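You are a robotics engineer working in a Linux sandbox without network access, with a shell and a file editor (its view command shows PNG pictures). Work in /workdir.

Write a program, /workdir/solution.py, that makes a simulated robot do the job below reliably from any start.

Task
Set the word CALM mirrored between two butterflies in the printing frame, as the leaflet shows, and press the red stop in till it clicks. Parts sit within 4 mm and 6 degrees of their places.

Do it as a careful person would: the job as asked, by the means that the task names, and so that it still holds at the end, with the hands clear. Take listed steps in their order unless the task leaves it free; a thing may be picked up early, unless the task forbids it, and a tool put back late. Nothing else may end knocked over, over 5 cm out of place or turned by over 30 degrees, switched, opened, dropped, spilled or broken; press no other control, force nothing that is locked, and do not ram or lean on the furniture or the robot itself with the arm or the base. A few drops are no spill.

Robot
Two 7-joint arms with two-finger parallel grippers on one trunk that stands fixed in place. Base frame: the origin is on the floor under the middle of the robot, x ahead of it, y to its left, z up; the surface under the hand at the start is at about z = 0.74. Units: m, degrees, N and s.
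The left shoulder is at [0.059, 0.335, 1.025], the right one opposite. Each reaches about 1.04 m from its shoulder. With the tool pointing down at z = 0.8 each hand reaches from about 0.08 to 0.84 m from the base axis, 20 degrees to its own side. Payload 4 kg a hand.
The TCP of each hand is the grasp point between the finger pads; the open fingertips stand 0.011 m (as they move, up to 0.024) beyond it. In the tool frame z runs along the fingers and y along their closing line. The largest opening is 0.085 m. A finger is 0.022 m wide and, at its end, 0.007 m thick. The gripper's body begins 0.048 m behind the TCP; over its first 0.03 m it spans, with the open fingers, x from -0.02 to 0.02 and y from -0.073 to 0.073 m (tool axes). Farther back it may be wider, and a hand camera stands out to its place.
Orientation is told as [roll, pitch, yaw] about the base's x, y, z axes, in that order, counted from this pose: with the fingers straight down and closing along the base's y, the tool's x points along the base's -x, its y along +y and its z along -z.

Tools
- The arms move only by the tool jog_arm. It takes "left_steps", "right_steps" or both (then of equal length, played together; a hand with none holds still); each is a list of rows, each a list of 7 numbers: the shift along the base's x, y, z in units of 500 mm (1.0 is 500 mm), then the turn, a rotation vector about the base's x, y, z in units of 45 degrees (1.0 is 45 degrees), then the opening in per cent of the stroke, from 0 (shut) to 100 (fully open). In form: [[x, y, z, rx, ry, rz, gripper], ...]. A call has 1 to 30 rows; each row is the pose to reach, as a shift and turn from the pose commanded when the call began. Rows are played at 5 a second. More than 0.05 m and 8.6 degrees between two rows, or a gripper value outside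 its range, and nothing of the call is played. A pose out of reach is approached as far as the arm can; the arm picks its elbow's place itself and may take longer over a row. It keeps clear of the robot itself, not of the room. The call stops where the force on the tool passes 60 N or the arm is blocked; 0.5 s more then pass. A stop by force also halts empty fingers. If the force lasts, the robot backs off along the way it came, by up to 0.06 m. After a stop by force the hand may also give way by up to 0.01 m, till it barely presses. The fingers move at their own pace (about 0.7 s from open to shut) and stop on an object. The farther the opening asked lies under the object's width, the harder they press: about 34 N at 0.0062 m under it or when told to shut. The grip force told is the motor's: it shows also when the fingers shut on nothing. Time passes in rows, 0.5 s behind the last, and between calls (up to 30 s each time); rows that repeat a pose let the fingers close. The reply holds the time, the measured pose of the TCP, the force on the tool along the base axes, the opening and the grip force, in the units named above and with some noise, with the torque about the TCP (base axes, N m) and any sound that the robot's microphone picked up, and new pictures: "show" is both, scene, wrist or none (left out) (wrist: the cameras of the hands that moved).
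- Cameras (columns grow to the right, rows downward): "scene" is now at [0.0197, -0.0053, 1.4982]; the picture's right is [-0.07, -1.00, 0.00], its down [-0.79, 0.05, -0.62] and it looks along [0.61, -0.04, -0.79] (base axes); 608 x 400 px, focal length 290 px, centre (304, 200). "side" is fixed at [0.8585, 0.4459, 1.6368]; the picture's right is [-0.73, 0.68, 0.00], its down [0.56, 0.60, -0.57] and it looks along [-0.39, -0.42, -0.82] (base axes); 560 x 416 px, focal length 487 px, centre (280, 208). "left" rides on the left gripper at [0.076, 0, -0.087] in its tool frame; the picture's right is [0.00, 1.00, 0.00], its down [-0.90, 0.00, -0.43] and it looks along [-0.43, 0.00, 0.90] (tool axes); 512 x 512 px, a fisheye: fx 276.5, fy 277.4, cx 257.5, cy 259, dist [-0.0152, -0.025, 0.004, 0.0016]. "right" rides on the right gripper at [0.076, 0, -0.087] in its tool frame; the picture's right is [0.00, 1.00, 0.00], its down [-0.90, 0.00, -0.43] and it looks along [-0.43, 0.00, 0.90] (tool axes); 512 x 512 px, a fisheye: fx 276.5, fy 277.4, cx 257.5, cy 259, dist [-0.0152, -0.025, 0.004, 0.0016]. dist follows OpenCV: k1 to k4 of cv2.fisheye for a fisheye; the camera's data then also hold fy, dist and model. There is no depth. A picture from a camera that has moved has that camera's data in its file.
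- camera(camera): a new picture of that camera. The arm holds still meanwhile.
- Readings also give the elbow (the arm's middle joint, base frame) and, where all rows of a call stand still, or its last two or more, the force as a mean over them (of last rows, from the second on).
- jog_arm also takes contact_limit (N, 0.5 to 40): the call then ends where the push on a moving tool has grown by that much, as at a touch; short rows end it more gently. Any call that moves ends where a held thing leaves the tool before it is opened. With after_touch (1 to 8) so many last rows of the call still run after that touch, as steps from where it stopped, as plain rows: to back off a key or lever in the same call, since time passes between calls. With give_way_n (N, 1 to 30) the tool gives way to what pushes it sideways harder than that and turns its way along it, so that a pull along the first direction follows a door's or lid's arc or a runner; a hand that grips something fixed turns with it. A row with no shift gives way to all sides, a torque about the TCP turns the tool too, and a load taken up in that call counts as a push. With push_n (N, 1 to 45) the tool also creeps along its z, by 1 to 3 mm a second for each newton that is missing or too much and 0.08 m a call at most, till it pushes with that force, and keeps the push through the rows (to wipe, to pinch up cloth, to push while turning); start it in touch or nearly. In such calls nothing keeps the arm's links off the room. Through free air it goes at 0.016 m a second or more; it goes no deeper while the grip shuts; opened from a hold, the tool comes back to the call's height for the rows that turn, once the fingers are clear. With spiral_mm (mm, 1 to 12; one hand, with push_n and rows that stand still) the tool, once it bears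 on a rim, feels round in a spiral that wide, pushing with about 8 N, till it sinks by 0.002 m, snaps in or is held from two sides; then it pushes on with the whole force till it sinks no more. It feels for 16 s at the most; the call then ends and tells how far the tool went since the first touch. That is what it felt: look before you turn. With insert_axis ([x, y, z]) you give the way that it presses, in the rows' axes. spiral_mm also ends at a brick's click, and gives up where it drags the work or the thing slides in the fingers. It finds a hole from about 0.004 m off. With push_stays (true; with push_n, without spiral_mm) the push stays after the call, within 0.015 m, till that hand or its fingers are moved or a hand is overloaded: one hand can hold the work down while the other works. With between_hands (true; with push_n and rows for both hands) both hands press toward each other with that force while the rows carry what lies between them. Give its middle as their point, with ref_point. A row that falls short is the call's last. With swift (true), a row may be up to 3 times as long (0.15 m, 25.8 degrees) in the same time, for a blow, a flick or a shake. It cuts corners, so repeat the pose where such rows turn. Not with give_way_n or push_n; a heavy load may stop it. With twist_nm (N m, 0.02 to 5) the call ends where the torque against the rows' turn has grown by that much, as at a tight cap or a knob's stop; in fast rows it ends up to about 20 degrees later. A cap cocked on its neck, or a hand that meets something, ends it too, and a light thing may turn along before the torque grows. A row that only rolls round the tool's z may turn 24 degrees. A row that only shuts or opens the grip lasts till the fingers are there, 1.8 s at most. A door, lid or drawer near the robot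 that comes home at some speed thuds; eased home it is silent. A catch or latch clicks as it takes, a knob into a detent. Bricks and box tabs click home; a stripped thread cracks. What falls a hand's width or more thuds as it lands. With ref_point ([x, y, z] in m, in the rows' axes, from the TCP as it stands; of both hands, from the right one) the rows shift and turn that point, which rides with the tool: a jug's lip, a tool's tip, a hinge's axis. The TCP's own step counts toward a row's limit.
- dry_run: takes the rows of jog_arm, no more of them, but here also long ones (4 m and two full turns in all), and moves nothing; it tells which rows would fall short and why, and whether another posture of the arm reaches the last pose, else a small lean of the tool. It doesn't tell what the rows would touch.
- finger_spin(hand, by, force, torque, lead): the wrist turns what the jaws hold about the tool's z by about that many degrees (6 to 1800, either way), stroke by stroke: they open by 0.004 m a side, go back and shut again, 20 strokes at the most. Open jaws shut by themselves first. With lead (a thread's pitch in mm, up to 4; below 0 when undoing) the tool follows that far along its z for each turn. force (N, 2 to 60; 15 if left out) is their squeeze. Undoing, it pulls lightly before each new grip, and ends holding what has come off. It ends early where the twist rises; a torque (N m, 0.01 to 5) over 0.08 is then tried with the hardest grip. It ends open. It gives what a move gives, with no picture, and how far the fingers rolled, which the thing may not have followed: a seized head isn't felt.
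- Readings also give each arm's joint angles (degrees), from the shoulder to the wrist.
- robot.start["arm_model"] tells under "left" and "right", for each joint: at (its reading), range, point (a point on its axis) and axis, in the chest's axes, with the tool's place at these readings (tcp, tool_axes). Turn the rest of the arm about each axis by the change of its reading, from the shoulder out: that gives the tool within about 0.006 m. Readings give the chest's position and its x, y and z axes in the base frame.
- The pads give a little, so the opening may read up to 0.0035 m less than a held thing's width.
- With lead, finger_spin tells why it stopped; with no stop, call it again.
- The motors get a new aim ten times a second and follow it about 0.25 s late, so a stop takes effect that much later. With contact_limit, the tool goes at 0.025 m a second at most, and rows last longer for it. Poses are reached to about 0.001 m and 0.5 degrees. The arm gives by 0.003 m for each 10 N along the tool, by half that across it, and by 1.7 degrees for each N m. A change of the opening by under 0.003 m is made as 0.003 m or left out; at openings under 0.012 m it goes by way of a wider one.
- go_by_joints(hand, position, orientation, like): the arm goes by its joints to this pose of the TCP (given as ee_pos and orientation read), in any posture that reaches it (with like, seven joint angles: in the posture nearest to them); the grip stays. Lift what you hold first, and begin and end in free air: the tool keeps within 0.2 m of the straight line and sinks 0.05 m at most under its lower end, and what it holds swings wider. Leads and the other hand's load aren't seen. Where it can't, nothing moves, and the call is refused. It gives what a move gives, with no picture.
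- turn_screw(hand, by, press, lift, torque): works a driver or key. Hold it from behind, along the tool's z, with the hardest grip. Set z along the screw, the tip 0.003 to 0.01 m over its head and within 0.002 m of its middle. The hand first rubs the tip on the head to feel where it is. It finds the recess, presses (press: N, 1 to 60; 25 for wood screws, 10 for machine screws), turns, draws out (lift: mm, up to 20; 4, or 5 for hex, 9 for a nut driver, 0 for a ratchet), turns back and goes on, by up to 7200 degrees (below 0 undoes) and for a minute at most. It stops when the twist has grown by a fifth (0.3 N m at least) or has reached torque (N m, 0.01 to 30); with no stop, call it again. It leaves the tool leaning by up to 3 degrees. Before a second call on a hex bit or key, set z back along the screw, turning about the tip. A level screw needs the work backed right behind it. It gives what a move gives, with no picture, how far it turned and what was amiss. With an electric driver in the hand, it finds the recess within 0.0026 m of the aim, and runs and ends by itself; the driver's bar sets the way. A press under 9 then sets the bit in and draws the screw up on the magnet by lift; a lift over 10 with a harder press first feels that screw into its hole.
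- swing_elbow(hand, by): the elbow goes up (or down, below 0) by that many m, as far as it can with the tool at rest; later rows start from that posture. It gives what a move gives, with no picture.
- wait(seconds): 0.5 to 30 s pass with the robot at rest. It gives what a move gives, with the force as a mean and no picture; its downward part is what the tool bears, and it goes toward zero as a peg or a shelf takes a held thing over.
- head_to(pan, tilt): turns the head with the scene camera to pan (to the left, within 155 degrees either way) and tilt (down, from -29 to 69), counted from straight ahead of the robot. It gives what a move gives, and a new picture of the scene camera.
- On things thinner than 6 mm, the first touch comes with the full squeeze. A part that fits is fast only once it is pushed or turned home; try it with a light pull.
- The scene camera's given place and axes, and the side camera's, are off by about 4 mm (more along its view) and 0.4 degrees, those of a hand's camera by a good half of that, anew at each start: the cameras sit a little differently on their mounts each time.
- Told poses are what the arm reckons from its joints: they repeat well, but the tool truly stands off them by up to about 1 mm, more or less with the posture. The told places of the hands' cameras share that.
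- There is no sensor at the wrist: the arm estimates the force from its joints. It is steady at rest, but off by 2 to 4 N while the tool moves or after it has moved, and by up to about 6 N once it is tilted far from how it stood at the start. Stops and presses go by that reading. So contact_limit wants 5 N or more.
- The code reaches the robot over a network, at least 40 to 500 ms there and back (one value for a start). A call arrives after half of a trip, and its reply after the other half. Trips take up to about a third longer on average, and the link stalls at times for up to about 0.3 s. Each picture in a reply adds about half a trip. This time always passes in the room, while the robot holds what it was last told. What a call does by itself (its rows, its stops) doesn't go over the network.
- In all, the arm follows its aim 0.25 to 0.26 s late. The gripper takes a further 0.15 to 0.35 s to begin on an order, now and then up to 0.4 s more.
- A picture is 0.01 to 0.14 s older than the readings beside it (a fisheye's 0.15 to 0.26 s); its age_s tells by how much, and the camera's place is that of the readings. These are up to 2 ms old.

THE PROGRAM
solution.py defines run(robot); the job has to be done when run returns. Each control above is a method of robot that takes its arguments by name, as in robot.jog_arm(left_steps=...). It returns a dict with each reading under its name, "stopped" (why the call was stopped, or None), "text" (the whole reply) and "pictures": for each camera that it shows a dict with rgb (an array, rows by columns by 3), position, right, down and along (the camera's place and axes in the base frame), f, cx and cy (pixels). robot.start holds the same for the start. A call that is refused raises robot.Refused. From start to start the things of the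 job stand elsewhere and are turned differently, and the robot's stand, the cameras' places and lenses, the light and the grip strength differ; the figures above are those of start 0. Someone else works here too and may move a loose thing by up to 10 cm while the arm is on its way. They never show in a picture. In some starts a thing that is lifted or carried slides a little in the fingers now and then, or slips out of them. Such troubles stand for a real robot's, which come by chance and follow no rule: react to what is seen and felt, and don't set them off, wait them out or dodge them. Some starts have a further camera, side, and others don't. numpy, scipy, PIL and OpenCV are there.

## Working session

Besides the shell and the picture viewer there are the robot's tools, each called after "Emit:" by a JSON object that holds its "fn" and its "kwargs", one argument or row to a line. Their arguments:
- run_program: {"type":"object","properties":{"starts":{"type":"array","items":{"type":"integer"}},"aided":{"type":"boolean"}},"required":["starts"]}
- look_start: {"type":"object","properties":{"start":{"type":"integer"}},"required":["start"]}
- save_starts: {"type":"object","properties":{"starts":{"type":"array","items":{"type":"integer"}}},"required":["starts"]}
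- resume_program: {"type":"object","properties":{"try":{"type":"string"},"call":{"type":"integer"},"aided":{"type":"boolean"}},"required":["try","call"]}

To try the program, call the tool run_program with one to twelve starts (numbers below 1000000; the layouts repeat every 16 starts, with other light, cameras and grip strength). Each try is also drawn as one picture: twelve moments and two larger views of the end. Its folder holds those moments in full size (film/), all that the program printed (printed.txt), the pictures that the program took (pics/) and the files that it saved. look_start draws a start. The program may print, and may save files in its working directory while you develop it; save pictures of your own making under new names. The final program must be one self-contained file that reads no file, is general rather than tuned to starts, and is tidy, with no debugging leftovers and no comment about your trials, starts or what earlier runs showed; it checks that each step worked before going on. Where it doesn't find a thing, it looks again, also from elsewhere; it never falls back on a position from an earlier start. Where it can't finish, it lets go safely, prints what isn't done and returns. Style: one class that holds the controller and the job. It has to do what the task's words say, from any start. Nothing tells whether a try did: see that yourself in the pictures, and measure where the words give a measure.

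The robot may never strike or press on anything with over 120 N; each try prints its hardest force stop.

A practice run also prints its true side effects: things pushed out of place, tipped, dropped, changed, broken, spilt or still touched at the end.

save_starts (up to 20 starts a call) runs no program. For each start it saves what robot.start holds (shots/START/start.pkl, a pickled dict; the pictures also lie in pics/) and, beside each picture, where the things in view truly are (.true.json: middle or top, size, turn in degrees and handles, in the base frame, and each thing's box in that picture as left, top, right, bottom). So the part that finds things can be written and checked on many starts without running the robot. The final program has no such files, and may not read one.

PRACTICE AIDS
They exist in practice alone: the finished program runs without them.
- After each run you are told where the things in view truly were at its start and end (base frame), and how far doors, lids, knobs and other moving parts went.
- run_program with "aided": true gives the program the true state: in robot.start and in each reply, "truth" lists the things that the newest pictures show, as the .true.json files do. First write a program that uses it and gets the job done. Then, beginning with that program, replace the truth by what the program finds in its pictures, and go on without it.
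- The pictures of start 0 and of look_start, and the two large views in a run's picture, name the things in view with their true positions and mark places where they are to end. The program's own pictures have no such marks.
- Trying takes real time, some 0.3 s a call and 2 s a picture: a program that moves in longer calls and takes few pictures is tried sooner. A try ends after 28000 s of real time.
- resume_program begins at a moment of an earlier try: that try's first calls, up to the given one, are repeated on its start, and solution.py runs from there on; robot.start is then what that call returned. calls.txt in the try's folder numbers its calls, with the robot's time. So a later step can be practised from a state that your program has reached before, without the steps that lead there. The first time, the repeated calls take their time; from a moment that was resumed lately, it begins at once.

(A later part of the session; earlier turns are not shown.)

```bash
cd /workdir && cat p1_head.py && cat p4_dev.py && cat build.sh ed.py lint.py lg.sh
```

```text
"""Sets CALM, mirrored, between two butterflies in the printing frame and presses the red stop in.

Every thing is found by fitting its known shape to the edges in the hand cameras' pictures.
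A part that lies on its side, or that no hand can take straight to its place, is first set
down upright on a bare spot of the table.  The stop looks alike from both ends but clicks only
one way up, so it is turned over if it stays silent.  Units: metres and degrees, unless marked as mm.
"""
import itertools
from functools import lru_cache, partial
from types import SimpleNamespace as Record

import cv2
import numpy as np
from scipy import ndimage, sparse

MM = 0.001
X, Y, Z = np.eye(3)

# The robot.
SIDE = {"left": 1, "right": -1}
SHOULDER = {hand: np.array([0.06, side * 0.33, 1.025]) for hand, side in SIDE.items()}
PARKING = {hand: (0.38, side * 0.36, 1.0) for hand, side in SIDE.items()}
# A parked arm has its elbow up and out, and all joints far from their ends.
PARKED_JOINTS = [-60, 30, -85, 105, 30, 75, 145]
UPPER_ARM, FOREARM, WRIST_TO_TCP = 0.421, 0.314, 0.31
TOOL_DOWN = np.diag([-1.0, 1.0, -1.0])
CAMERA_AT = np.array([0.076, 0.0, -0.087])
CAMERA_AXES = np.array([[0.0, -0.9026, -0.4305], [1.0, 0.0, 0.0], [0.0, -0.4305, 0.9026]])
STROKE = 0.085
FINGER_WIDTH = 0.022
# Half the size of the flat end of the two shut fingertips.
TIPS_HALF = np.array([0.009, 0.005])
# Outline of one open fingertip as its hand's camera sees it (mm, tool axes): from, to, outward.
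FINGER_OUTLINE = [((9.1, 44.0, 10.7), (9.1, 48.0, 10.7), (1, 0, 0)), ((6.0, 42.7, 10.7), (-7.0, 42.7, 10.7), (0, -1, 0)),
                  ((-11.0, 43.0, 7.0), (-11.0, 43.0, -16.0), (0, -1, 0)), ((11.0, 49.5, 7.5), (11.0, 49.6, 2.5), (0, 1, 0))]

# The parts: x runs along the line, y up the letter, z out of the face; the origin is the body's middle.
WIDTH = {"butterfly": 0.034, "M": 0.031, "L": 0.020, "A": 0.027, "C": 0.024, "E": 0.022, "P": 0.026, "stop": 0.016}
DEPTH, TYPE_HEIGHT, RELIEF = 0.030, 0.023, 0.003
LINE = ("butterfly", "M", "L", "A", "C", "butterfly", "stop")
# The turns that bring each of a part's six faces up.
FACES = (0 * Z, 90 * X, 90 * Y, -90 * X, -90 * Y, 180 * X)

# The frame: the origin is the middle of its top, x runs toward the red mark, the label lies at -y.
FRAME_HALF = np.array([0.109, 0.040])
FRAME_HEIGHT = 0.020
SLOT_HALF = np.array([0.094, 0.0155])
SLOT_DEPTH = 0.010
LABEL = [(-45.2, -34.1), (45.2, -34.1), (45.2, -21.9), (-45.2, -21.9)]
MARK = [(78.7, -32.2), (93.3, -32.2), (86.0, -19.4)]

# The table, as high as it is told, and the boards on it.
TABLE, BOARD_HEIGHT = 0.74, 0.006
# The room kept free for the shelf at the table's left end: its half size, and how far ahead it begins.
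SHELF_HALF, SHELF_FRONT = np.array([0.4, 0.4, 0.33]), 0.45

# The leaflet: the origin is the middle of its lower edge, y runs away from the reader.
LEAFLET_HALF, LEAFLET_HEIGHT, LEAFLET_LEAN = 0.21, 0.265, 0.55


def arc(x, y, a, b, first, last, count):
    """Points on an ellipse."""
    return [(x + a * np.cos(t), y + b * np.sin(t)) for t in np.radians(np.linspace(first, last, count))]


def mirrored(half):
    """The closed outline of which one half is given."""
    return half + [(-x, y) for x, y in reversed(half) if x]


WING_EYE = [(10.9, 7.7), (9.3, 8.1), (7.6, 7.3), (6.5, 5.7), (6.5, 4.4), (8.0, 4.0), (9.7, 4.8), (10.9, 6.3)]
# The raised faces in mm: the outline, then its holes.
GLYPHS = {
    "butterfly": [mirrored([(0, -8.6), (1.6, -6.9), (3.8, -9.0), (6.2, -10.2), (7.9, -10.2), (9.2, -9.3), (9.9, -7.8),
                            (9.7, -6.0), (6.9, -1.2), (10.6, 1.1), (13.6, 4.5), (14.7, 7.0), (14.7, 9.0), (13.6, 10.7),
                            (11.3, 11.6), (8.9, 11.3), (2.0, 7.6), (0, 9.2)]),
                  WING_EYE, [(-x, y) for x, y in WING_EYE]],
    "M": [mirrored([(0, -7.4), (9.1, 4.2), (9.1, -11.9), (13.3, -11.9), (13.3, 11.9), (9.3, 11.9), (0, -0.2)])],
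    "L": [[(7.8, 11.9), (3.7, 11.9), (3.7, -7.7), (-7.7, -7.7), (-7.7, -11.9), (7.8, -11.9)]],
    "A": [mirrored([(4.6, -6.6), (6.8, -11.9), (11.1, -11.9), (2.2, 11.9)]), [(0, 5.2), (3.0, -2.3), (-3.0, -2.3)]],
    "C": [arc(-0.4, 0, 10.3, 11.9, -139, 139, 17) + arc(-0.4, 0, 6.1, 7.6, 142, -142, 13)],
    "E": [[(-8.8, 11.9), (-8.8, 7.7), (4.7, 7.7), (4.7, 2.1), (-6.8, 2.1), (-6.8, -2.1), (4.7, -2.1), (4.7, -7.7),
           (-8.8, -7.7), (-8.8, -11.9), (8.8, -11.9), (8.8, 11.9)]],
    "P": [arc(-0.8, 4.5, 9.9, 7.4, 90, 270, 11) + [(6.5, -2.9), (6.5, -11.9), (10.7, -11.9), (10.7, 11.9)],
          arc(-0.8, 4.5, 5.1, 3.2, 90, 270, 7) + [(6.4, 1.3), (6.4, 7.7)]],
}

# How the colour (r, g, b) changes across an edge, going outward; ANY takes every change.
ANY = (0.0, 0.0, 0.0)
INK_TO_WOOD = (1.0, 0.0, -0.6)
RED_TO_OTHER = (-1.0, 1.0, 0.0)
LABEL_TO_FRAME = (-0.5, -0.5, 0.0)
FRAME_TO_TABLE = (1.0, 0.0, -0.3)
DARK_TO_LIGHT = (0.4, 0.4, 0.2)

# Where a hand looks down from, at first and when a part is missing: x, distance from the frame's middle, twist.
SURVEYS = (((0.56, 0.08, 20), (0.70, 0.22, 20), (0.68, 0.40, 20), (0.52, 0.32, 60)),
           ((0.45, 0.42, 200), (0.45, 0.2, 200), (0.66, 0.1, 130), (0.66, 0.32, 130)),
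           ((0.42, 0.05, 30), (0.42, 0.3, 30), (0.6, 0.55, 30), (0.76, 0.35, 30), (0.76, 0.12, 30)))


import pickle, time as _time, traceback
np.set_printoptions(precision=2, suppress=True, linewidth=220)
_LOG, _VIEWS, _NOW, _TRUTH = [], [], [0.0, 0], [None]
def note(*a):
    _LOG.append(f"[{_NOW[1]} {_NOW[0]:.0f}s] " + " ".join(f"{x:.3f}" if isinstance(x, float) else str(x) for x in a))
def describe(f):
    R = f.pose[:3, :3]
    return f"{f.kind} {f.score:.2f}{'*' if f.read else ''} {f.pose[:3, 3] * 1000} yaw {heading(R[:, 0]):.1f} tilt {tilt(f.pose):.0f}"
def keep(view, job):
    _VIEWS.append(dict(view=view, call=_NOW[1], hand=job.hand, frame=job.frame, held=job.held and dict(vars(job.held)), line=len(job.line), truth=_TRUTH[0]))
    note("snap", len(_VIEWS) - 1)
class _Spy:
    def __init__(self, robot):
        self._r = robot; self.start = robot.start; self.Refused = robot.Refused
    def __getattr__(self, name):
        f = getattr(self._r, name)
        def call(**kw):
            r = f(**kw); _NOW[1] += 1; _NOW[0] = r.get("time", _NOW[0])
            _TRUTH[0] = r.get("truth")
            if r.get("heard"): note("HEARD", r["heard"])
            if name == "go_by_joints": note("   joints", kw["hand"], np.round(r[kw["hand"] + "_joint angles"]), r["stopped"])
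            if name == "jog_arm":
                h = "left" if "left_steps" in kw else "right"
                extra = [l for l in r["text"].split("\n") if not l.startswith(("left", "right", "time", "chest", "head"))]
                note("   .", h[0], len(kw[h + "_steps"]), {k: v for k, v in kw.items() if "steps" not in k} or "", np.array(r[h + "_ee_pos"]) * 1000, np.array(r[h + "_orientation"]),
                     "F", np.array(r[h + "_ft_force"]), "gap %.1f" % (r[h + "_finger_gap"] * 1000), "q", np.round(r[h + "_joint angles"]).astype(int), "E", np.array(r[h + "_elbow"]), r["stopped"] or "", " | ".join(extra)[:400])
            return r
        return call
_run = run
def run(robot):
    t0 = _time.process_time()
    try:
        _run(_Spy(robot))
    except Exception:
        note(traceback.format_exc()); print(traceback.format_exc()[-600:])
    print("time", _NOW, "cpu", round(_time.process_time() - t0))
    open("log.txt", "w").write("\n".join(_LOG))
    for d in _VIEWS:
        v = dict(vars(d["view"])); v.pop("open", None); v["image"] = v["image"].astype(np.uint8); d["view"] = v
    pickle.dump(_VIEWS, open("views.pkl", "wb"))
#!/bin/bash
cd /workdir
if [ "$1" = final ]; then cat p1_head.py p2_vision.py p3_job.py | grep -v '#dev$' > solution.py; else cat p1_head.py p2_vision.py p3_job.py p4_dev.py > solution.py; fi
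python3 -m py_compile solution.py && wc -l solution.py
class F:
    def __init__(s,p): s.p=p; s.t=open(p).read()
    def rep(s,a,b):
        assert s.t.count(a)>=1,a
        s.t=s.t.replace(a,b); return s
    def block(s,start,end,new):
        i=s.t.index(start); j=s.t.index(end,i) if end else len(s.t)
        s.t=s.t[:i]+new+s.t[j:]; return s
    def save(s): open(s.p,'w').write(s.t)
import ast,re,collections
src=open('solution.py').read(); t=ast.parse(src)
loads=collections.Counter()
for n in ast.walk(t):
    if isinstance(n,ast.Name) and isinstance(n.ctx,ast.Load): loads[n.id]+=1
    if isinstance(n,ast.Attribute) and isinstance(n.ctx,ast.Load): loads[n.attr]+=1
for n in t.body:
    names=[]
    if isinstance(n,(ast.FunctionDef,ast.ClassDef)): names=[n.name]
    if isinstance(n,ast.ClassDef): names+=[m.name for m in n.body if isinstance(m,ast.FunctionDef)]
    if isinstance(n,ast.Assign): names=[x.id for a in n.targets for x in ast.walk(a) if isinstance(x,ast.Name)]
    if isinstance(n,(ast.Import,ast.ImportFrom)): names=[a.asname or a.name for a in n.names]
    for x in names:
        if not loads[x]: print('unused',x)
for f in ast.walk(t):
    if isinstance(f,ast.FunctionDef):
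        st={n.id for n in ast.walk(f) if isinstance(n,ast.Name) and isinstance(n.ctx,ast.Store)}|{a.arg for a in f.args.args}
        ld={n.id for n in ast.walk(f) if isinstance(n,ast.Name) and isinstance(n.ctx,ast.Load)}
        if st-ld-{'_','self'}: print('unused local',f.name,st-ld)
        if not ast.get_docstring(f): print('   nodoc',f.name,end='')
print()
for n in ast.walk(t):
    if isinstance(n,ast.Call) and getattr(n.func,'id','')=='Record':
        for k in n.keywords:
            if k.arg and not loads[k.arg]: print('unused field',k.arg)
print('long',[(i+1,len(l)) for i,l in enumerate(src.split('\n')) if len(l)>140])
print([l for l in src.split('\n') if re.search(r'note\(|describe|keep\(|truth|pickle|open\(',l)])
#!/bin/bash
# lg.sh run [pattern-to-drop]
grep -v "${2:-   \. \|found\|snap\|dry\|^   \|frame}" runs/$1/log.txt | cut -c1-${W:-170}
```

```bash
cd /workdir && cat p2_vision.py
```

```text
# ---------------------------------------------------------------- geometry

def unit(v):
    return v / (np.linalg.norm(v, axis=-1, keepdims=True) + 1e-12)


def turn(vector):
    """The rotation matrix of a rotation vector in degrees."""
    return cv2.Rodrigues(np.radians(np.asarray(vector, float)))[0]


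def turn_vector(matrix):
    return np.degrees(cv2.Rodrigues(np.ascontiguousarray(matrix))[0].ravel())


def rigid(axes=np.eye(3), origin=(0, 0, 0)):
    """A pose as a 4 x 4 matrix."""
    pose = np.eye(4)
    pose[:3, :3], pose[:3, 3] = axes, origin
    return pose


def inverse(pose):
    return rigid(pose[:3, :3].T, -pose[:3, :3].T @ pose[:3, 3])


def carry(pose, points):
    return points @ pose[:3, :3].T + pose[:3, 3]


def heading(vector):
    return np.degrees(np.arctan2(vector[1], vector[0]))


def grid(*axes):
    return np.stack(np.meshgrid(*axes, indexing="ij"), -1).reshape(-1, len(axes))


def relief(kind):
    return RELIEF if kind in GLYPHS else 0


def half_size(kind):
    """Half the size of a part's body, without its raised face."""
    return np.array([WIDTH[kind], DEPTH, TYPE_HEIGHT - relief(kind)]) / 2


def box_distance(points, pose, half):
    """How far points lie outside a box; negative inside."""
    over = np.abs(carry(inverse(pose), points)) - half
    return np.linalg.norm(np.maximum(over, 0), axis=-1) + np.minimum(over.max(-1), 0)


def tip_length(gap):
    """How far the fingertips stand beyond the TCP: they swing on links."""
    return np.sqrt(0.0571 ** 2 - (gap / 2 - 0.005) ** 2) - 0.0327


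# ---------------------------------------------------------------- cameras

def make_view(picture, mount=np.eye(4), gap=None):
    """A picture with its camera; gap is the opening of the hand that carries it."""
    left, _, right = np.linalg.svd(np.array([picture["right"], picture["down"], picture["along"]]).T)
    told = rigid(left @ right, picture["position"])
    return Record(image=np.asarray(picture["rgb"], np.float32), pose=told @ mount, gap=gap,
                  tool=told @ inverse(rigid(CAMERA_AXES, CAMERA_AT)), dist=picture.get("dist"),
                  focal=np.array([picture["f"], picture.get("fy", picture["f"])]),
                  centre=np.array([picture["cx"], picture["cy"]]))


def project(view, points):
    local = carry(inverse(view.pose), points)
    if view.dist is None:
        return view.centre + view.focal * local[..., :2] / np.maximum(local[..., 2:], 1e-6)
    radius = np.hypot(local[..., 0], local[..., 1]) + 1e-12
    angle = np.arctan2(radius, local[..., 2])
    bent = angle * np.polyval([*view.dist[::-1], 1.0], angle ** 2)
    return view.centre + view.focal * local[..., :2] * (bent / radius)[..., None]


def sample(image, pixels, mode=cv2.INTER_LINEAR):
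    """The picture's values at a table of pixels."""
    return cv2.remap(image, pixels.astype(np.float32), None, mode, borderMode=cv2.BORDER_REPLICATE)


def in_sight(view, pixels):
    """Which pixels lie in the picture and are not covered by the camera's own hand."""
    if not hasattr(view, "open"):
        view.open = np.zeros(view.image.shape[:2], np.uint8)
        view.open[3:-3, 3:-3] = 1
        if view.gap is not None:
            lens = cv2.circle(np.zeros_like(view.open), tuple(view.centre.astype(int)), 268, 1, -1)
            view.open &= lens
            inner, tip = view.gap / 2 - 0.4 * MM, tip_length(view.gap)
            boxes = [grid((-0.0115, 0.0115), (inner, inner + 0.009), (tip - 0.04, tip + 0.5 * MM)),
                     grid((-0.009, 0.009), (inner + 0.007, inner + 0.017), (tip - 0.04, tip - 0.008)),
                     grid((-0.02, 0.02), (inner + 0.003, 0.085), (-0.06, tip - 0.034))]
            for corners in boxes + [box * (1, -1, 1) for box in boxes]:
                outline = project(view, carry(view.tool, corners))
                cv2.fillConvexPoly(view.open, cv2.convexHull(outline.round().astype(np.int32)), 0)
            view.open[int(view.centre[1] + 0.5 * view.focal[1]):] = 0
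    column = np.clip(pixels[..., 0].round().astype(int), 0, view.open.shape[1] - 1)
    row = np.clip(pixels[..., 1].round().astype(int), 0, view.open.shape[0] - 1)
    return view.open[row, column] > 0


def hidden(view, points, covers):
    """Which points lie in or behind one of these boxes, each a pose and a half size."""
    behind = np.zeros(len(points), bool)
    for cover, half in covers:
        start = carry(inverse(cover), points)
        ray = carry(inverse(cover), view.pose[:3, 3]) - start + 1e-9
        ends = np.sort([(-half - start) / ray, (half - start) / ray], 0)
        behind |= np.maximum(ends[0].max(1), 0) < np.minimum(ends[1].min(1), 1)
    return behind


def flatten(view, xs, ys, z):
    """The picture laid on a level plane, indexed by x and y, and where it is valid."""
    pixels = project(view, grid(xs, ys, [z])).reshape(len(xs), len(ys), 2)
    return sample(view.image, pixels), in_sight(view, pixels)


# ---------------------------------------------------------------- shapes

def trace(polygon, pitch, hole=False):
    """Points along a polygon given in mm, with their directions and outward normals."""
    corners = np.array(polygon, np.float32)
    if (cv2.contourArea(corners, oriented=True) > 0) == hole:
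        corners = corners[::-1]
    corners = np.c_[corners * MM, np.zeros(len(corners))]
    sides = np.roll(corners, -1, 0) - corners
    ends = np.r_[0, np.cumsum(np.linalg.norm(sides, axis=1))]
    at = np.arange(pitch / 2, ends[-1], pitch)
    index = np.searchsorted(ends, at) - 1
    along = unit(sides)[index]
    return corners[index] + along * (at - ends[index])[:, None], along, np.cross(along, Z)


@lru_cache(None)
def part_model(kind, pitch):
    """The edges of a part's body, and the outline and mask of its raised face."""
    rounding, inset = np.multiply((0.4, 0) if kind in GLYPHS else (2.0, 0.27), MM)
    half = half_size(kind) - rounding - inset
    edges = []
    for axis, first, second in itertools.product(range(3), (-1, 1), (-1, 1)):
        along, one, other = np.eye(3)[axis], first * np.eye(3)[axis - 1], second * np.eye(3)[axis - 2]
        count = round(2 * half[axis] / pitch)
        edges += [((one + other + along * at) * half, along, one, other) for at in np.linspace(-1, 1, count + 2)[1:-1]]
    model = Record(rounding=rounding, edges=np.array(edges).transpose(1, 0, 2), top=half_size(kind)[2])
    if kind in GLYPHS:
        rings = [trace(ring, 0.7 * pitch, hole=i > 0) for i, ring in enumerate(GLYPHS[kind])]
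        model.glyph = [np.vstack(arrays) for arrays in zip(*rings)]
        model.mask = cv2.fillPoly(np.zeros((201, 201), np.uint8),
                                  [np.round((np.array(ring) * 5 + 100) * 16).astype(np.int32) for ring in GLYPHS[kind]], 1, shift=4)
    return model


def inked(model, points, slope):
    """Whether a ray from points on the body's top, rising with that slope, meets the raised face."""
    hit = False
    for height in (0, RELIEF / 3, 2 * RELIEF / 3, RELIEF):
        cell = np.clip((points[..., :2] + slope * height) * 5000 + 100.5, 0, 200).astype(int)
        hit = hit | (model.mask[cell[..., 1], cell[..., 0]] > 0)
    return hit


def part_edges(kind, eyes, pitch):
    """The edges of a part as seen from each of several eyes, all in the part's own axes."""
    model = part_model(kind, pitch)
    core, along, one, other = model.edges
    ray = unit(eyes[:, None] - core)
    facing = np.stack([(ray * one).sum(-1), (ray * other).sum(-1)])
    crease = facing.min(0) > 0
    across = unit(np.cross(along, ray))
    across *= np.sign((across * (one + other)).sum(-1, keepdims=True))
    points = core + model.rounding * np.where(crease[..., None], unit(one + other), across)
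    seen = (facing.max(0) > 0) & (~crease | (facing.min(0) > 0.2))
    if kind not in GLYPHS:
        colour = np.where(crease[..., None], ANY, RED_TO_OTHER)
        return Record(points=points, along=np.broadcast_to(along, points.shape), outward=across, colour=colour, seen=seen)
    slope = ray[..., :2] / np.maximum(ray[..., 2:], 0.05)
    seen &= ~((core[:, 2] > model.top - MM) & (ray[..., 2] > 0) & inked(model, points, slope))
    flat, tangent, normal = model.glyph
    ray = unit(eyes[:, None] - flat - Z * model.top)
    slope = ray[..., :2] / np.maximum(ray[..., 2:], 0.05)
    height = np.where((ray * normal).sum(-1, keepdims=True) > 0, 0, RELIEF)
    beside = (flat + normal * MM)[:, :2] - slope * height
    clear = (ray[..., 2] > 0.25) & ~inked(model, beside, slope)
    clear &= (np.abs(beside) < half_size(kind)[:2] + 0.5 * MM).all(-1)
    raised = flat + Z * (model.top + height)
    joined = np.concatenate([points, raised], 1)
    colour = np.vstack([np.tile(ANY, (len(core), 1)), np.tile(INK_TO_WOOD, (len(flat), 1))])
    return Record(points=joined, along=np.broadcast_to(np.vstack([along, tangent]), joined.shape),
                  outward=np.concatenate([across, np.broadcast_to(normal, raised.shape)], 1),
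                  colour=np.broadcast_to(colour, joined.shape), seen=np.concatenate([seen, clear], 1))


def frame_edges(eye):
    """The frame's label and mark, and the edges of its top that stand against the table."""
    rim = trace(grid((-1, 1), (-1, 1))[[0, 2, 3, 1]] * FRAME_HALF / MM, 4 * MM)
    keep = ((np.abs(rim[0][:, :2]) < FRAME_HALF - 8 * MM).any(1)) & ((unit(eye - rim[0]) * rim[2]).sum(1) < -0.03)
    pieces = [(trace(LABEL, 2 * MM), LABEL_TO_FRAME), (trace(MARK, 1.5 * MM), RED_TO_OTHER),
              ([array[keep] for array in rim], FRAME_TO_TABLE)]
    return [np.vstack(arrays) for arrays in zip(*[(*piece, np.tile(colour, (len(piece[0]), 1))) for piece, colour in pieces])]


def finger_edges():
    """The outline of the open fingertips as the hand's camera sees it, in the tool's axes."""
    lines = []
    for first, last, outward in FINGER_OUTLINE:
        points = np.linspace(first, last, 8) * MM
        for flip in ((1, 1, 1), (1, -1, 1)):
            along = unit(points[-1] - points[0]) * flip
            lines += [(point * flip, along, np.multiply(outward, flip), DARK_TO_LIGHT) for point in points]
    return list(np.array(lines).transpose(1, 0, 2))


def visible_edges(view, kind, pose, covers=()):
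    """A thing's edges that the view shows: points, directions, outward normals and colour changes."""
    eye = carry(inverse(pose), view.pose[:3, 3])
    if kind == "fingers":
        points, along, outward, colour = finger_edges()
    elif kind == "frame":
        points, along, outward, colour = frame_edges(eye)
    else:
        edges = part_edges(kind, eye[None], 2 * MM)
        points, along, outward, colour = (a[edges.seen] for a in (edges.points, edges.along, edges.outward, edges.colour))
    points, along, outward = carry(pose, points), along @ pose[:3, :3].T, outward @ pose[:3, :3].T
    keep = (in_sight(view, project(view, points)) | (kind == "fingers")) & ~hidden(view, points, covers)
    return points[keep], along[keep], outward[keep], colour[keep]


# ---------------------------------------------------------------- fitting

def measure_edges(view, points, along, outward, colour, reach):
    """Looks across each edge for the colour change: its offset in pixels, its strength, and the offset's slope in space."""
    pixels = project(view, points)
    slope = np.stack([(project(view, points + 1e-4 * axis) - pixels) / 1e-4 for axis in np.eye(3)], -1)
    tangent = unit(np.einsum("nij,nj->ni", slope, along))
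    normal = tangent[:, ::-1] * (-1, 1)
    normal *= np.where(np.einsum("ni,nij,nj->n", normal, slope, outward) < 0, -1, 1)[:, None]
    steps = np.arange(-reach - 1.5, reach + 1.51, 0.5)
    line = pixels[:, None] + normal[:, None] * steps[:, None]
    profile = sum(sample(view.image, line + k * tangent[:, None], cv2.INTER_CUBIC) for k in (-1, 0, 1)) / 3
    profile = ndimage.gaussian_filter1d(profile, 1.0, axis=1)
    change = (profile[:, 2:] - profile[:, :-2]) / (profile.mean((1, 2)) + 15)[:, None, None]
    plain = np.sqrt(change.mean(-1) ** 2 + 2 * (change[..., 0] - change[..., 2]) ** 2)
    strength = np.where(colour.any(1)[:, None], np.einsum("nsc,nc->ns", change, colour), plain)
    before, peak, after = strength[:, :-2], strength[:, 1:-1], strength[:, 2:]
    steps = steps[2:-2]
    merit = np.sqrt(np.maximum(peak, 0)) * (peak >= before) * (peak > after) * np.exp(-(steps / (reach + 0.5)) ** 2)
    rows, best = np.arange(len(points)), merit.argmax(1)
    before, peak, after = before[rows, best], peak[rows, best], after[rows, best]
    offset = steps[best] + 0.25 * np.clip((after - before) / np.maximum(2 * peak - before - after, 1e-6), -1, 1)
    weight = (merit[rows, best] > 0) * peak ** 2 / (peak ** 2 + 0.03 ** 2)
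    return offset, weight, np.einsum("ni,nij->nj", normal, slope)


def fit_pose(views, kind, pose, reaches=(5, 4, 3, 2, 1.5, 1.5), leeway=(8, 8, 8, 20, 20, 20), covers=()):
    """Moves a thing onto its edges in the views; leeway tells how far (mm, degrees) it may be off along its axes.

    A seventh unknown takes up how far blur makes the light side of each edge spread.
    """
    start, prior = pose, np.diag(1 / np.square([*leeway, 0.5]))
    for reach in reaches:
        moved = inverse(start) @ pose
        matrix, vector = prior.copy(), -prior @ np.r_[moved[:3, 3] / MM, turn_vector(moved[:3, :3]), 0]
        slopes, offsets, weights = [], [], []
        for view in views:
            edges = visible_edges(view, kind, pose, covers)
            if len(edges[0]):
                offset, weight, slope = measure_edges(view, *edges, reach)
                twist = np.cross(edges[0] - pose[:3, 3], slope)
                spread = np.sign(edges[3].sum(1, keepdims=True))
                slopes.append(np.hstack([slope @ pose[:3, :3] * MM, np.radians(twist @ pose[:3, :3]), spread]))
                offsets.append(offset)
                weights.append(weight * np.where(edges[3].any(1), 1.0, 0.5))
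        if not slopes:
            break
        slopes, offsets, weights = np.vstack(slopes), np.concatenate(offsets), np.concatenate(weights)
        step = np.zeros(7)
        for _ in range(4):
            robust = weights / (1 + ((offsets - slopes @ step) / (0.35 * reach)) ** 2)
            step = np.linalg.solve(matrix + slopes.T * robust @ slopes, vector + slopes.T * robust @ offsets)
        pose = pose @ rigid(turn(step[3:6]), step[:3] * MM)
    return pose


def support(views, kind, pose, covers=()):
    """How well (0 to 1) the views bear out a thing's edges, and the share of plain and of coloured edges in that."""
    hits, coloured = [np.zeros(0)], [np.zeros(0, bool)]
    for view in views:
        edges = visible_edges(view, kind, pose, covers)
        if len(edges[0]):
            offset, weight, _ = measure_edges(view, *edges, 2)
            hits.append(weight * np.exp(-(offset / 1.1) ** 2))
            coloured.append(edges[3].any(1))
    hits, coloured = np.concatenate(hits), np.concatenate(coloured)
    return Record(all=hits.sum() / (len(hits) + 5), plain=hits[~coloured].sum() / ((~coloured).sum() + 3),
                  coloured=hits[coloured].sum() / (coloured.sum() + 3))


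def face_match(view, kind, pose):
    """How well (-1 to 1) a block's face shows its glyph, and how squarely (0 to 1) the view sees that face."""
    model, half = part_model(kind, 2 * MM), half_size(kind)
    points = grid(np.arange(-half[0] + MM, half[0] - 0.9 * MM, MM), np.arange(-half[1] + MM, half[1] - 0.9 * MM, MM), [half[2]])
    ray = unit(carry(inverse(pose), view.pose[:3, 3]) - points)
    pixels = project(view, carry(pose, points))
    keep = in_sight(view, pixels)
    if ray[:, 2].mean() < 0.3 or keep.mean() < 0.6:
        return 0.0, 0.0
    wood = ~inked(model, points, ray[:, :2] / ray[:, 2:])[keep]
    colour = np.log(sample(view.image, pixels[None, keep])[0] + 8)
    return correlation(wood * 1.0, colour[:, 0] - 0.65 * colour[:, 2]), ray[:, 2].mean()


def correlation(a, b):
    a, b = a - a.mean(), b - b.mean()
    return a @ b / np.sqrt((a @ a + 1e-6) * (b @ b + 0.03 ** 2 * len(b)))


def is_red(views, point):
    """Whether the thing at a point looks red, apart from a glint on it."""
    points = point + grid((-5, 5), (-5, 5), (-6, 0, 6)) * MM
    colours = [sample(view.image, project(view, points)[None])[0] + 8 for view in views if in_sight(view, project(view, point))]
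    return bool(colours) and np.median([np.percentile(colour[:, 0] / colour[:, 1], 75) for colour in colours]) > 1.58


def judge(views, kind, pose, covers=()):
    """A part with a score (0 to 1) for how well it explains the views, and whether its glyph was read."""
    edges = support(views, kind, pose, covers)
    if is_red(views, pose[:3, 3]) == (kind in GLYPHS):
        return Record(kind=kind, pose=pose, score=0.0, read=False)
    if kind not in GLYPHS:
        return Record(kind=kind, pose=pose, score=0.75 * edges.coloured + 0.25 * edges.plain, read=edges.coloured > 0.55)
    matches, squarely = np.array([face_match(view, kind, pose) for view in views]).T
    weight = squarely ** 2
    if not weight.any():
        return Record(kind=kind, pose=pose, score=0.75 * edges.plain, read=False)
    glyph = matches @ weight / weight.sum()
    share = 0.7 * min(1.0, weight.sum() / 0.3)
    score = share * (0.7 * glyph + 0.3 * edges.coloured) + (1 - share) * edges.plain
    return Record(kind=kind, pose=pose, score=score, read=glyph > 0.68 and weight.sum() > 0.2)


# ---------------------------------------------------------------- searching

@lru_cache(None)
def resting_poses(kind):
    """The ways in which a part can lie: axes, and the height of its middle over the ground."""
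    faces = [turn(face) for face in FACES[:6 if kind in GLYPHS else 3]]
    leans = [np.eye(3)] + [turn(18 * turn(a * Z) @ X) for a in range(0, 360, 60)]
    axes, heights = [], []
    for i, face in enumerate(faces):
        for lean in leans if i == 0 or kind not in GLYPHS else leans[:1]:
            for yaw in range(0, 360 if kind in GLYPHS else 180, 10):
                axes.append(lean @ turn(yaw * Z) @ face)
                heights.append(np.abs(face[2]) @ half_size(kind) + (RELIEF if face[2, 2] < -0.5 else 0))
    return np.array(axes), np.array(heights)


def edge_maps(image, valid):
    """Unit gradients of a flattened picture: for plain edges (as doubled angles), for ink and for red."""
    logs = cv2.GaussianBlur(np.log(image + 8), (0, 0), 0.9)
    gx, gy = np.gradient(logs, axis=(0, 1))
    mix = np.array([[0.33, 0.33, 0.33], [1.3, 0, -1.3]], np.float32).T
    ax, ay = gx @ mix, gy @ mix
    energy = (ax ** 2 + ay ** 2).sum(-1) + 0.03 ** 2
    maps = [(ax ** 2 - ay ** 2).sum(-1) / energy, 2 * (ax * ay).sum(-1) / energy]
    for colour in (INK_TO_WOOD, RED_TO_OTHER):
        size = np.sqrt((gx @ colour) ** 2 + (gy @ colour) ** 2 + 0.05 ** 2)
        maps += [gx @ colour / size, gy @ colour / size]
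    return np.array(maps, np.float32) * cv2.erode(valid.astype(np.uint8), np.ones((3, 3)))


def search_parts(views, spot, ground, kinds, covers=(), span=12, keep=3):
    """Tries every resting pose of these kinds around a spot and gives the best fit of each kind, best first."""
    cell, radius = 1.5 * MM, 24
    centre, size, shifts = np.r_[spot[:2], ground + 0.012], 2 * radius + 1, 2 * span + 1
    steps = np.arange(-radius - span, radius + span + 1) * cell
    views = [view for view in views if in_sight(view, project(view, centre))]
    stacks = []
    for view in views:
        maps = edge_maps(*flatten(view, centre[0] + steps, centre[1] + steps, centre[2]))
        stacks.append(np.lib.stride_tricks.sliding_window_view(maps, (shifts, shifts), (1, 2)).reshape(-1, shifts ** 2))
    found = []
    for kind in kinds if views else ():
        axes, heights = resting_poses(kind)
        origins = np.c_[np.zeros((len(axes), 2)), heights - 0.012]
        total = weight = 0
        for view, stack in zip(views, stacks):
            eye = view.pose[:3, 3] - centre
            edges = part_edges(kind, np.einsum("hji,hj->hi", axes, eye - origins), 4 * MM)
            points, along, outward = (a @ axes.transpose(0, 2, 1) for a in (edges.points, edges.along, edges.outward))
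            ray = points + origins[:, None] - eye
            index = np.clip(np.round((eye - ray * eye[2] / ray[..., 2:])[..., :2] / cell) + radius, 0, size - 1).astype(int)
            normal = np.cross(along, ray)
            normal = unit(normal[..., :2] * np.sign((normal * outward).sum(-1, keepdims=True)))[edges.seen]
            coloured = edges.colour.any(-1)[edges.seen]
            doubled = np.c_[normal[:, 0] ** 2 - normal[:, 1] ** 2, 2 * normal[:, 0] * normal[:, 1]]
            layer = np.where(coloured, 2 if kind in GLYPHS else 4, 0)[:, None] + (0, 1)
            columns = layer * size ** 2 + (index[edges.seen] @ (size, 1))[:, None]
            template = sparse.csr_matrix((np.where(coloured[:, None], normal, doubled).astype(np.float32).ravel(), columns.ravel(),
                                          np.r_[0, 2 * np.cumsum(edges.seen.sum(1))]), (len(axes), len(stack)))
            total = total + ndimage.maximum_filter((template @ stack).reshape(-1, shifts, shifts), (1, 2, 2))
            weight = weight + edges.seen.sum(1)
        total = total.reshape(len(axes), -1) / (weight[:, None] + 25 * len(views))
        merit, fits = total.max(1), []
        for _ in range(keep):
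            best = merit.argmax()
            shift = (np.array(divmod(total[best].argmax(), shifts)) - span - 0.5) * cell
            pose = fit_pose(views, kind, rigid(axes[best], centre + origins[best] + np.r_[shift, 0]), covers=covers)
            fits.append(judge(views, kind, pose, covers))
            merit[np.einsum("hij,ij->h", axes, axes[best]) > 2.85] = -1
        found.append(max(fits, key=lambda fit: fit.score))
    return sorted(found, key=lambda fit: -fit.score)


def scan_pattern(view, channel, points, values, yaws, xs, ys):
    """Finds a pattern of light and dark points on a grid of level places and turns: its pose and correlation."""
    cell = xs[1] - xs[0]
    pad = int(np.linalg.norm(points[:, :2], axis=1).max() / cell) + 2
    layers = {}
    for z in np.unique(points[:, 2]):
        image, valid = flatten(view, xs[0] + np.arange(-pad, len(xs) + pad) * cell, ys[0] + np.arange(-pad, len(ys) + pad) * cell, z)
        shade = cv2.GaussianBlur(np.log(image[..., channel] + 25), (0, 0), 0.6)
        layers[z] = np.where(valid, shade, shade[valid].mean() if valid.any() else 0)
    values, best = unit(values - values.mean()).astype(np.float32), (-1.0, None)
    for yaw in yaws:
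        product, total, squares = np.zeros((3, len(xs), len(ys)), np.float32)
        for (i, j, _), z, value in zip(np.round(points @ turn(yaw * Z).T / cell).astype(int) + pad, points[:, 2], values):
            window = layers[z][i:i + len(xs), j:j + len(ys)]
            product += value * window
            total += window
            squares += window * window
        score = product / np.sqrt(np.maximum(squares - total ** 2 / len(values), 0) + 0.1 ** 2 * len(values))
        i, j = np.unravel_index(score.argmax(), score.shape)
        best = max(best, (float(score[i, j]), rigid(turn(yaw * Z), (xs[i], ys[j], 0))), key=lambda pair: pair[0])
    return best[1], best[0]


def scan_frame(view, table, xs, ys):
    """The frame's rough pose in one view: a dark body with a light label and mark, on a light table."""
    body = np.vstack([grid(np.linspace(-100, 100, 15), (22, 33)), grid((-100, -80, -60, 58, 70, 102), (-33, -22)),
                      grid((-102, 102), (-10, 0, 10))])
    light = np.vstack([grid(np.linspace(-41, 41, 12), [-28]), [(86, -28)] * 3])
    around = np.vstack([grid(np.linspace(-100, 100, 12), (-55, 55)), grid((-124, 124), (-30, -10, 10, 30))])
    points = np.vstack([body, light, around]) * MM
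    values = np.r_[[0.0] * len(body), [1.0] * len(light), [0.8] * len(around)]
    pose, score = scan_pattern(view, 0, np.c_[points, np.full(len(points), table + FRAME_HEIGHT)], values, range(0, 360, 4), xs, ys)
    return rigid(origin=Z * (table + FRAME_HEIGHT)) @ pose, score


def scan_leaflet(view, table, xs, ys):
    """The leaflet's rough pose in one view: white margins round its dark pictures, over the table."""
    dark = np.vstack([grid(np.linspace(20, 180, 8), (20, 66)), [(-165, 45), (-165, 66), (-130, 72), (-40, 22), (-70, 20), (-45, 56)],
                      grid((-180, -160, -140, -120), [208])])
    white = np.vstack([grid(np.linspace(-200, 200, 14), [4]), grid((-200, -188, -14, -4), (20, 45, 66)),
                       grid((-180, -160, -140, -120), (180, 245)), grid((120, 160, 195), [280])])
    below = grid(np.linspace(-200, 200, 14), [-12])
    flat = np.vstack([dark, white, below]) * MM
    rise = np.maximum(flat[:, 1], 0) / np.hypot(1, LEAFLET_LEAN)
    points = np.c_[flat[:, 0], rise * LEAFLET_LEAN + np.minimum(flat[:, 1], 0), table + rise]
    values = np.r_[[0.0] * len(dark), [1.0] * len(white), [0.6] * len(below)]
    pose, score = scan_pattern(view, 2, points, values, range(-136, -43, 2), xs, ys)
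    return rigid(origin=Z * table) @ pose, score


def scan_table_end(view, table):
    """How far to the left the table ends: there the plainest long edge runs straight ahead."""
    xs, ys = np.arange(0.32, 0.9, 0.005), np.arange(0.3, 0.8, 0.003)
    image, valid = flatten(view, xs, ys, table)
    change = np.linalg.norm(ndimage.gaussian_filter(np.log(image + 10), (1, 1.5, 0), order=(0, 1, 0)), axis=-1)
    return ys[np.percentile(ndimage.maximum_filter1d(change * valid, 3, axis=1), 45, axis=0).argmax()]


def fit_mount(views):
    """How a hand's camera sits off its told place, from the open fingertips in its views, and their support."""
    told = rigid(CAMERA_AXES, CAMERA_AT)
    views = [Record(**{**vars(view), "pose": told}) for view in views]
    starts = [rigid(origin=shift * MM) for shift in np.vstack([np.zeros(3), 3 * CAMERA_AXES.T, -3 * CAMERA_AXES.T])]
    fits = [fit_pose(views, "fingers", start, (12, 8, 5, 3, 2, 1.5), (6, 6, 6, 0.05, 0.05, 0.2)) for start in starts]
    scores = [support(views, "fingers", fit).all for fit in fits]
    return inverse(fits[np.argmax(scores)] @ told) @ told, max(scores)


def find_spots(views, table, xs, ys, covers, least):
    """Places where something small stands out from all that lies around it, the plainest first."""
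    cell = xs[1] - xs[0]
    ring = np.round(np.array(arc(0, 0, 0.032, 0.032, 0, 337.5, 16)) / cell).astype(int)
    mix = np.array([[0.33, 0.33, 0.33], [1.4, 0, -1.4], [1.4, -1.4, 0]], np.float32).T
    total, weight = np.zeros((2, len(xs), len(ys)))
    for view in views:
        image, valid = flatten(view, xs, ys, table + 0.014)
        colour = cv2.GaussianBlur(np.log(image + 10), (0, 0), 0.7) @ mix
        contrast = np.sort([np.linalg.norm(colour - np.roll(colour, shift, (0, 1)), axis=-1) for shift in ring], 0)[2]
        points = grid(xs, ys, [table + 0.014])
        valid &= ~hidden(view, points, covers).reshape(valid.shape)
        share = ndimage.binary_erosion(valid, iterations=2) * unit(view.pose[:3, 3] - points)[:, 2].reshape(valid.shape) ** 4
        total += share * np.minimum(contrast, 0.35)
        weight += share
    merit = ndimage.gaussian_filter(total / (weight + 0.03), 0.0065 / cell)
    peaks = np.argwhere((merit == ndimage.maximum_filter(merit, int(0.032 / cell))) & (merit > least))
    return [np.array([xs[i], ys[j], table + 0.014]) for i, j in sorted(peaks, key=lambda peak: -merit[tuple(peak)])]


def ground_colours(views, centre, radius):
    """Points on a level disc, and for each view how much redder than the table they look (nan where it doesn't show them)."""
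    disc = centre + radius / 15 * np.array([cell for cell in grid(range(-15, 16), range(-15, 16), [0]) if cell @ cell <= 225])
    points, found = np.vstack([disc, centre + 0.02 * grid(range(-12, 13), range(-12, 13), [0])]), []
    for view in views:
        pixels = project(view, points)
        colour = np.log(sample(cv2.blur(view.image, (5, 5)), pixels[None])[0] + 8)
        warmth = np.where(in_sight(view, pixels), colour[:, 0] - colour[:, 2], np.nan)
        if np.isfinite(warmth[len(disc):]).any():
            found.append(warmth[:len(disc)] - np.nanpercentile(warmth[len(disc):], 75))
    return disc, np.reshape(found, (-1, len(disc)))


def find_board(views, centre):
    """The box of the piece of board that lies near a point on the table, if any does."""
    disc, warmth = ground_colours(views, centre + Z * BOARD_HEIGHT, 0.055)
    grey = (warmth < -0.2).sum(0) > (warmth >= -0.2).sum(0)
    if grey.sum() < 25:
        return None
    middle, size, yaw = cv2.minAreaRect(disc[grey, :2].astype(np.float32))
    return rigid(turn(yaw * Z), (*middle, centre[2])), np.array([size[0] / 2 + 0.003, size[1] / 2 + 0.003, BOARD_HEIGHT])


def clutter(views, centre):
    """The share of the ground round a point that doesn't look like bare table."""
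    shares = [np.mean(np.abs(warmth) > 0.2) for warmth in ground_colours(views, centre, 0.04)[1] if np.isfinite(warmth).mean() > 0.9]
    return np.median(shares) if shares else 0.2
```

```bash
cd /workdir && sed -n 275,296p p3_job.py; cat dv.py; cat t35.py; cat t49.py
```

```text
        boxes = [(pose, half - 0.7 * MM) for pose, half in map(box_of, self.set_parts())]
        for axis, side in itertools.product(np.eye(2), (1, -1)):
            middle, half = side * axis * (FRAME_HALF + SLOT_HALF) / 2, FRAME_HALF - axis * (FRAME_HALF + SLOT_HALF) / 2
            boxes.append((self.frame @ rigid(origin=np.r_[middle, -FRAME_HEIGHT / 2]), np.r_[half, FRAME_HEIGHT / 2 - 0.5 * MM]))
        return boxes + [self.leaflet]

    def on_frame(self, point):
        return (np.abs(carry(inverse(self.frame), point)[:2]) < FRAME_HALF).all()

    def ground(self, point):
        """About how high the foot of a part lies there: on the table or a board, or on the frame or in its slot."""
        return self.frame[2, 3] - SLOT_DEPTH / 2 if self.on_frame(point) else TABLE + BOARD_HEIGHT / 2

    def find_scene(self):
        """Finds the frame, the leaflet and the shelf roughly with the head's camera."""
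        pan, nod = self.reading["head pan, tilt"]
        for more_pan, more_nod in ((0, 0), (0, -12), (20, 0), (-20, 0)):
            view = make_view(self.call("head_to", pan=pan + more_pan, tilt=nod + more_nod)["pictures"]["scene"])
            frame, frame_score = scan_frame(view, TABLE, np.arange(0.3, 0.95, 0.004), np.arange(-0.5, 0.5, 0.004))
            leaflet, leaflet_score = scan_leaflet(view, TABLE, np.arange(0.55, 1.1, 0.005), np.arange(-0.5, 0.5, 0.005))
            note("scene", frame[:3, 3], heading(frame[:, 0]), frame_score, leaflet[:3, 3], heading(leaflet[:, 0]), leaflet_score)  #dev
            if frame_score > 0.7 and leaflet_score > 0.55:
import pickle,json,glob,time
exec(open('p1_head.py').read()); 
if 'FINGER_OUTLINE' not in globals(): exec(open('p1b.py').read())
exec(compile(open('p2_vision.py').read(),'p2_vision.py','exec'))
np.set_printoptions(precision=2,suppress=True,linewidth=200)
def truth(s):
    th={}
    for f in glob.glob(f'shots/{s%16}/pics/*.true.json'):
        for t in json.load(open(f))['things']: th[(t['name'],tuple(t['centre']))]=t
    return list(th.values())
def kind_of(n): return 'butterfly' if n[0]=='b' else 'stop' if n[0]=='e' else n[7].upper() if n.startswith('letter') else n
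def save(f,rgb): cv2.imwrite(f,np.clip(rgb[:,:,::-1],0,255).astype(np.uint8))
def load(run,mounts=None):
    V=[]
    for d in pickle.load(open(f'runs/{run}/views.pkl','rb')):
        h=d['hand']; v=make_view(d,mounts[h] if mounts else np.eye(4),d['last'][h+'_finger_gap']); v.hand=h; v.tag=d['tag']; v.d=d; V.append(v)
    return V
def draw(v,kind,pose,half=45,sc=3,covers=()):
    c=project(v,pose[:3,3]).round().astype(int); o=c-half
    im=cv2.warpAffine(v.image,np.array([[sc,0,-o[0]*sc],[0,sc,-o[1]*sc]],float),(2*half*sc,2*half*sc),flags=cv2.INTER_CUBIC).clip(0,255).astype(np.uint8)
    e=visible_edges(v,kind,pose,covers)
    for u,col in zip(project(v,e[0]),e[3]): cv2.circle(im,tuple(((u-o)*sc).round().astype(int)),1,(0,255,0) if col.any() else (0,255,255),-1)
    return im
def loadcal(run):
    D=pickle.load(open(f'runs/{run}/views.pkl','rb'))
    ms={h:fit_mount([make_view(d) for d in D if d['hand']==h and d['last'][h+'_finger_gap']>0.084][:4])[0] for h in {d['hand'] for d in D}}
    return load(run,ms)
def desc(f): 
    R=f.pose[:3,:3]; return f"{f.kind} {f.score:.2f}{'*' if f.read else ''} {f.pose[:3,3]*1000} yaw {heading(R[:,0]):.1f} tilt {np.degrees(np.arccos(np.clip(R[2,2],-1,1))):.0f}"
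def views_of(run):
    D=pickle.load(open((glob.glob(f'runs/{run}/views.pkl') or glob.glob(f'runs/{run}*/views.pkl'))[0],'rb'))
    out=[]
    for d in D:
        v=Record(**d['view']); v.image=v.image.astype(np.float32); v.hand=d['hand']; v.call=d['call']; v.frame=d['frame']; v.held=d['held']; v.line=d['line']; v.truth=d.get('truth'); out.append(v)
    return out
from dv import *
import sys
V=views_of(sys.argv[1]); calls=list(map(int,sys.argv[2:]))
ims=[]
for i,v in enumerate(V):
    if v.call in calls:
        im=v.image.copy().clip(0,255).astype(np.uint8); cv2.putText(im,f'{i}/{v.call}',(10,30),0,1,(255,255,255),2); ims.append(im)
n=3 if len(ims)>4 else 2
while len(ims)%n: ims.append(ims[0]*0)
save('v/a.png',np.vstack([np.hstack(ims[i:i+n]) for i in range(0,len(ims),n)]))
from dv import *
import re,sys
def note(*a): pass
exec(open('p3_job.py').read())
S=pickle.load(open('shots/15/start.pkl','rb'))
job=Typesetter(Record(start=S,head_to=lambda **k:S)); job.find_scene()
for f in sorted(glob.glob('runs/03*/log.txt')+glob.glob('runs/028*/log.txt')):
    L=open(f).read().split('\n'); V=None
    for i,l in enumerate(L):
        if "TROUBLE the stop doesn't click" in l:
            V=V or views_of(f.split('/')[1])
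            ids=[int(x.split()[-1]) for x in L[i:i+25] if '] snap' in x][:2]
            vs=[V[k] for k in ids]; job.frame=vs[0].frame; job.line=list(LINE[:6]); job.leaflet=(rigid(origin=(2,0,0)),np.ones(3)*.01)
            seat=job.frame@job.seat(); cov=job.covers()
            fits=[judge(vs,'stop',fit_pose(vs,'stop',seat@rigid(origin=X*0.0017),leeway=(8,8,8)+t,covers=cov),cov) for t in ((20,20,20),(0.5,0.5,0.5))]
            best=search_parts(vs,seat[:3,3],job.ground(seat[:3,3]),['stop'],cov)[:1]
            print(f[5:17],*[f"{x.score:.2f}{'*' if x.read else ''} t{tilt(x.pose):.0f} {(inverse(seat)@x.pose)[:3,3]*1000}" for x in fits+best],sep=' | ')
```

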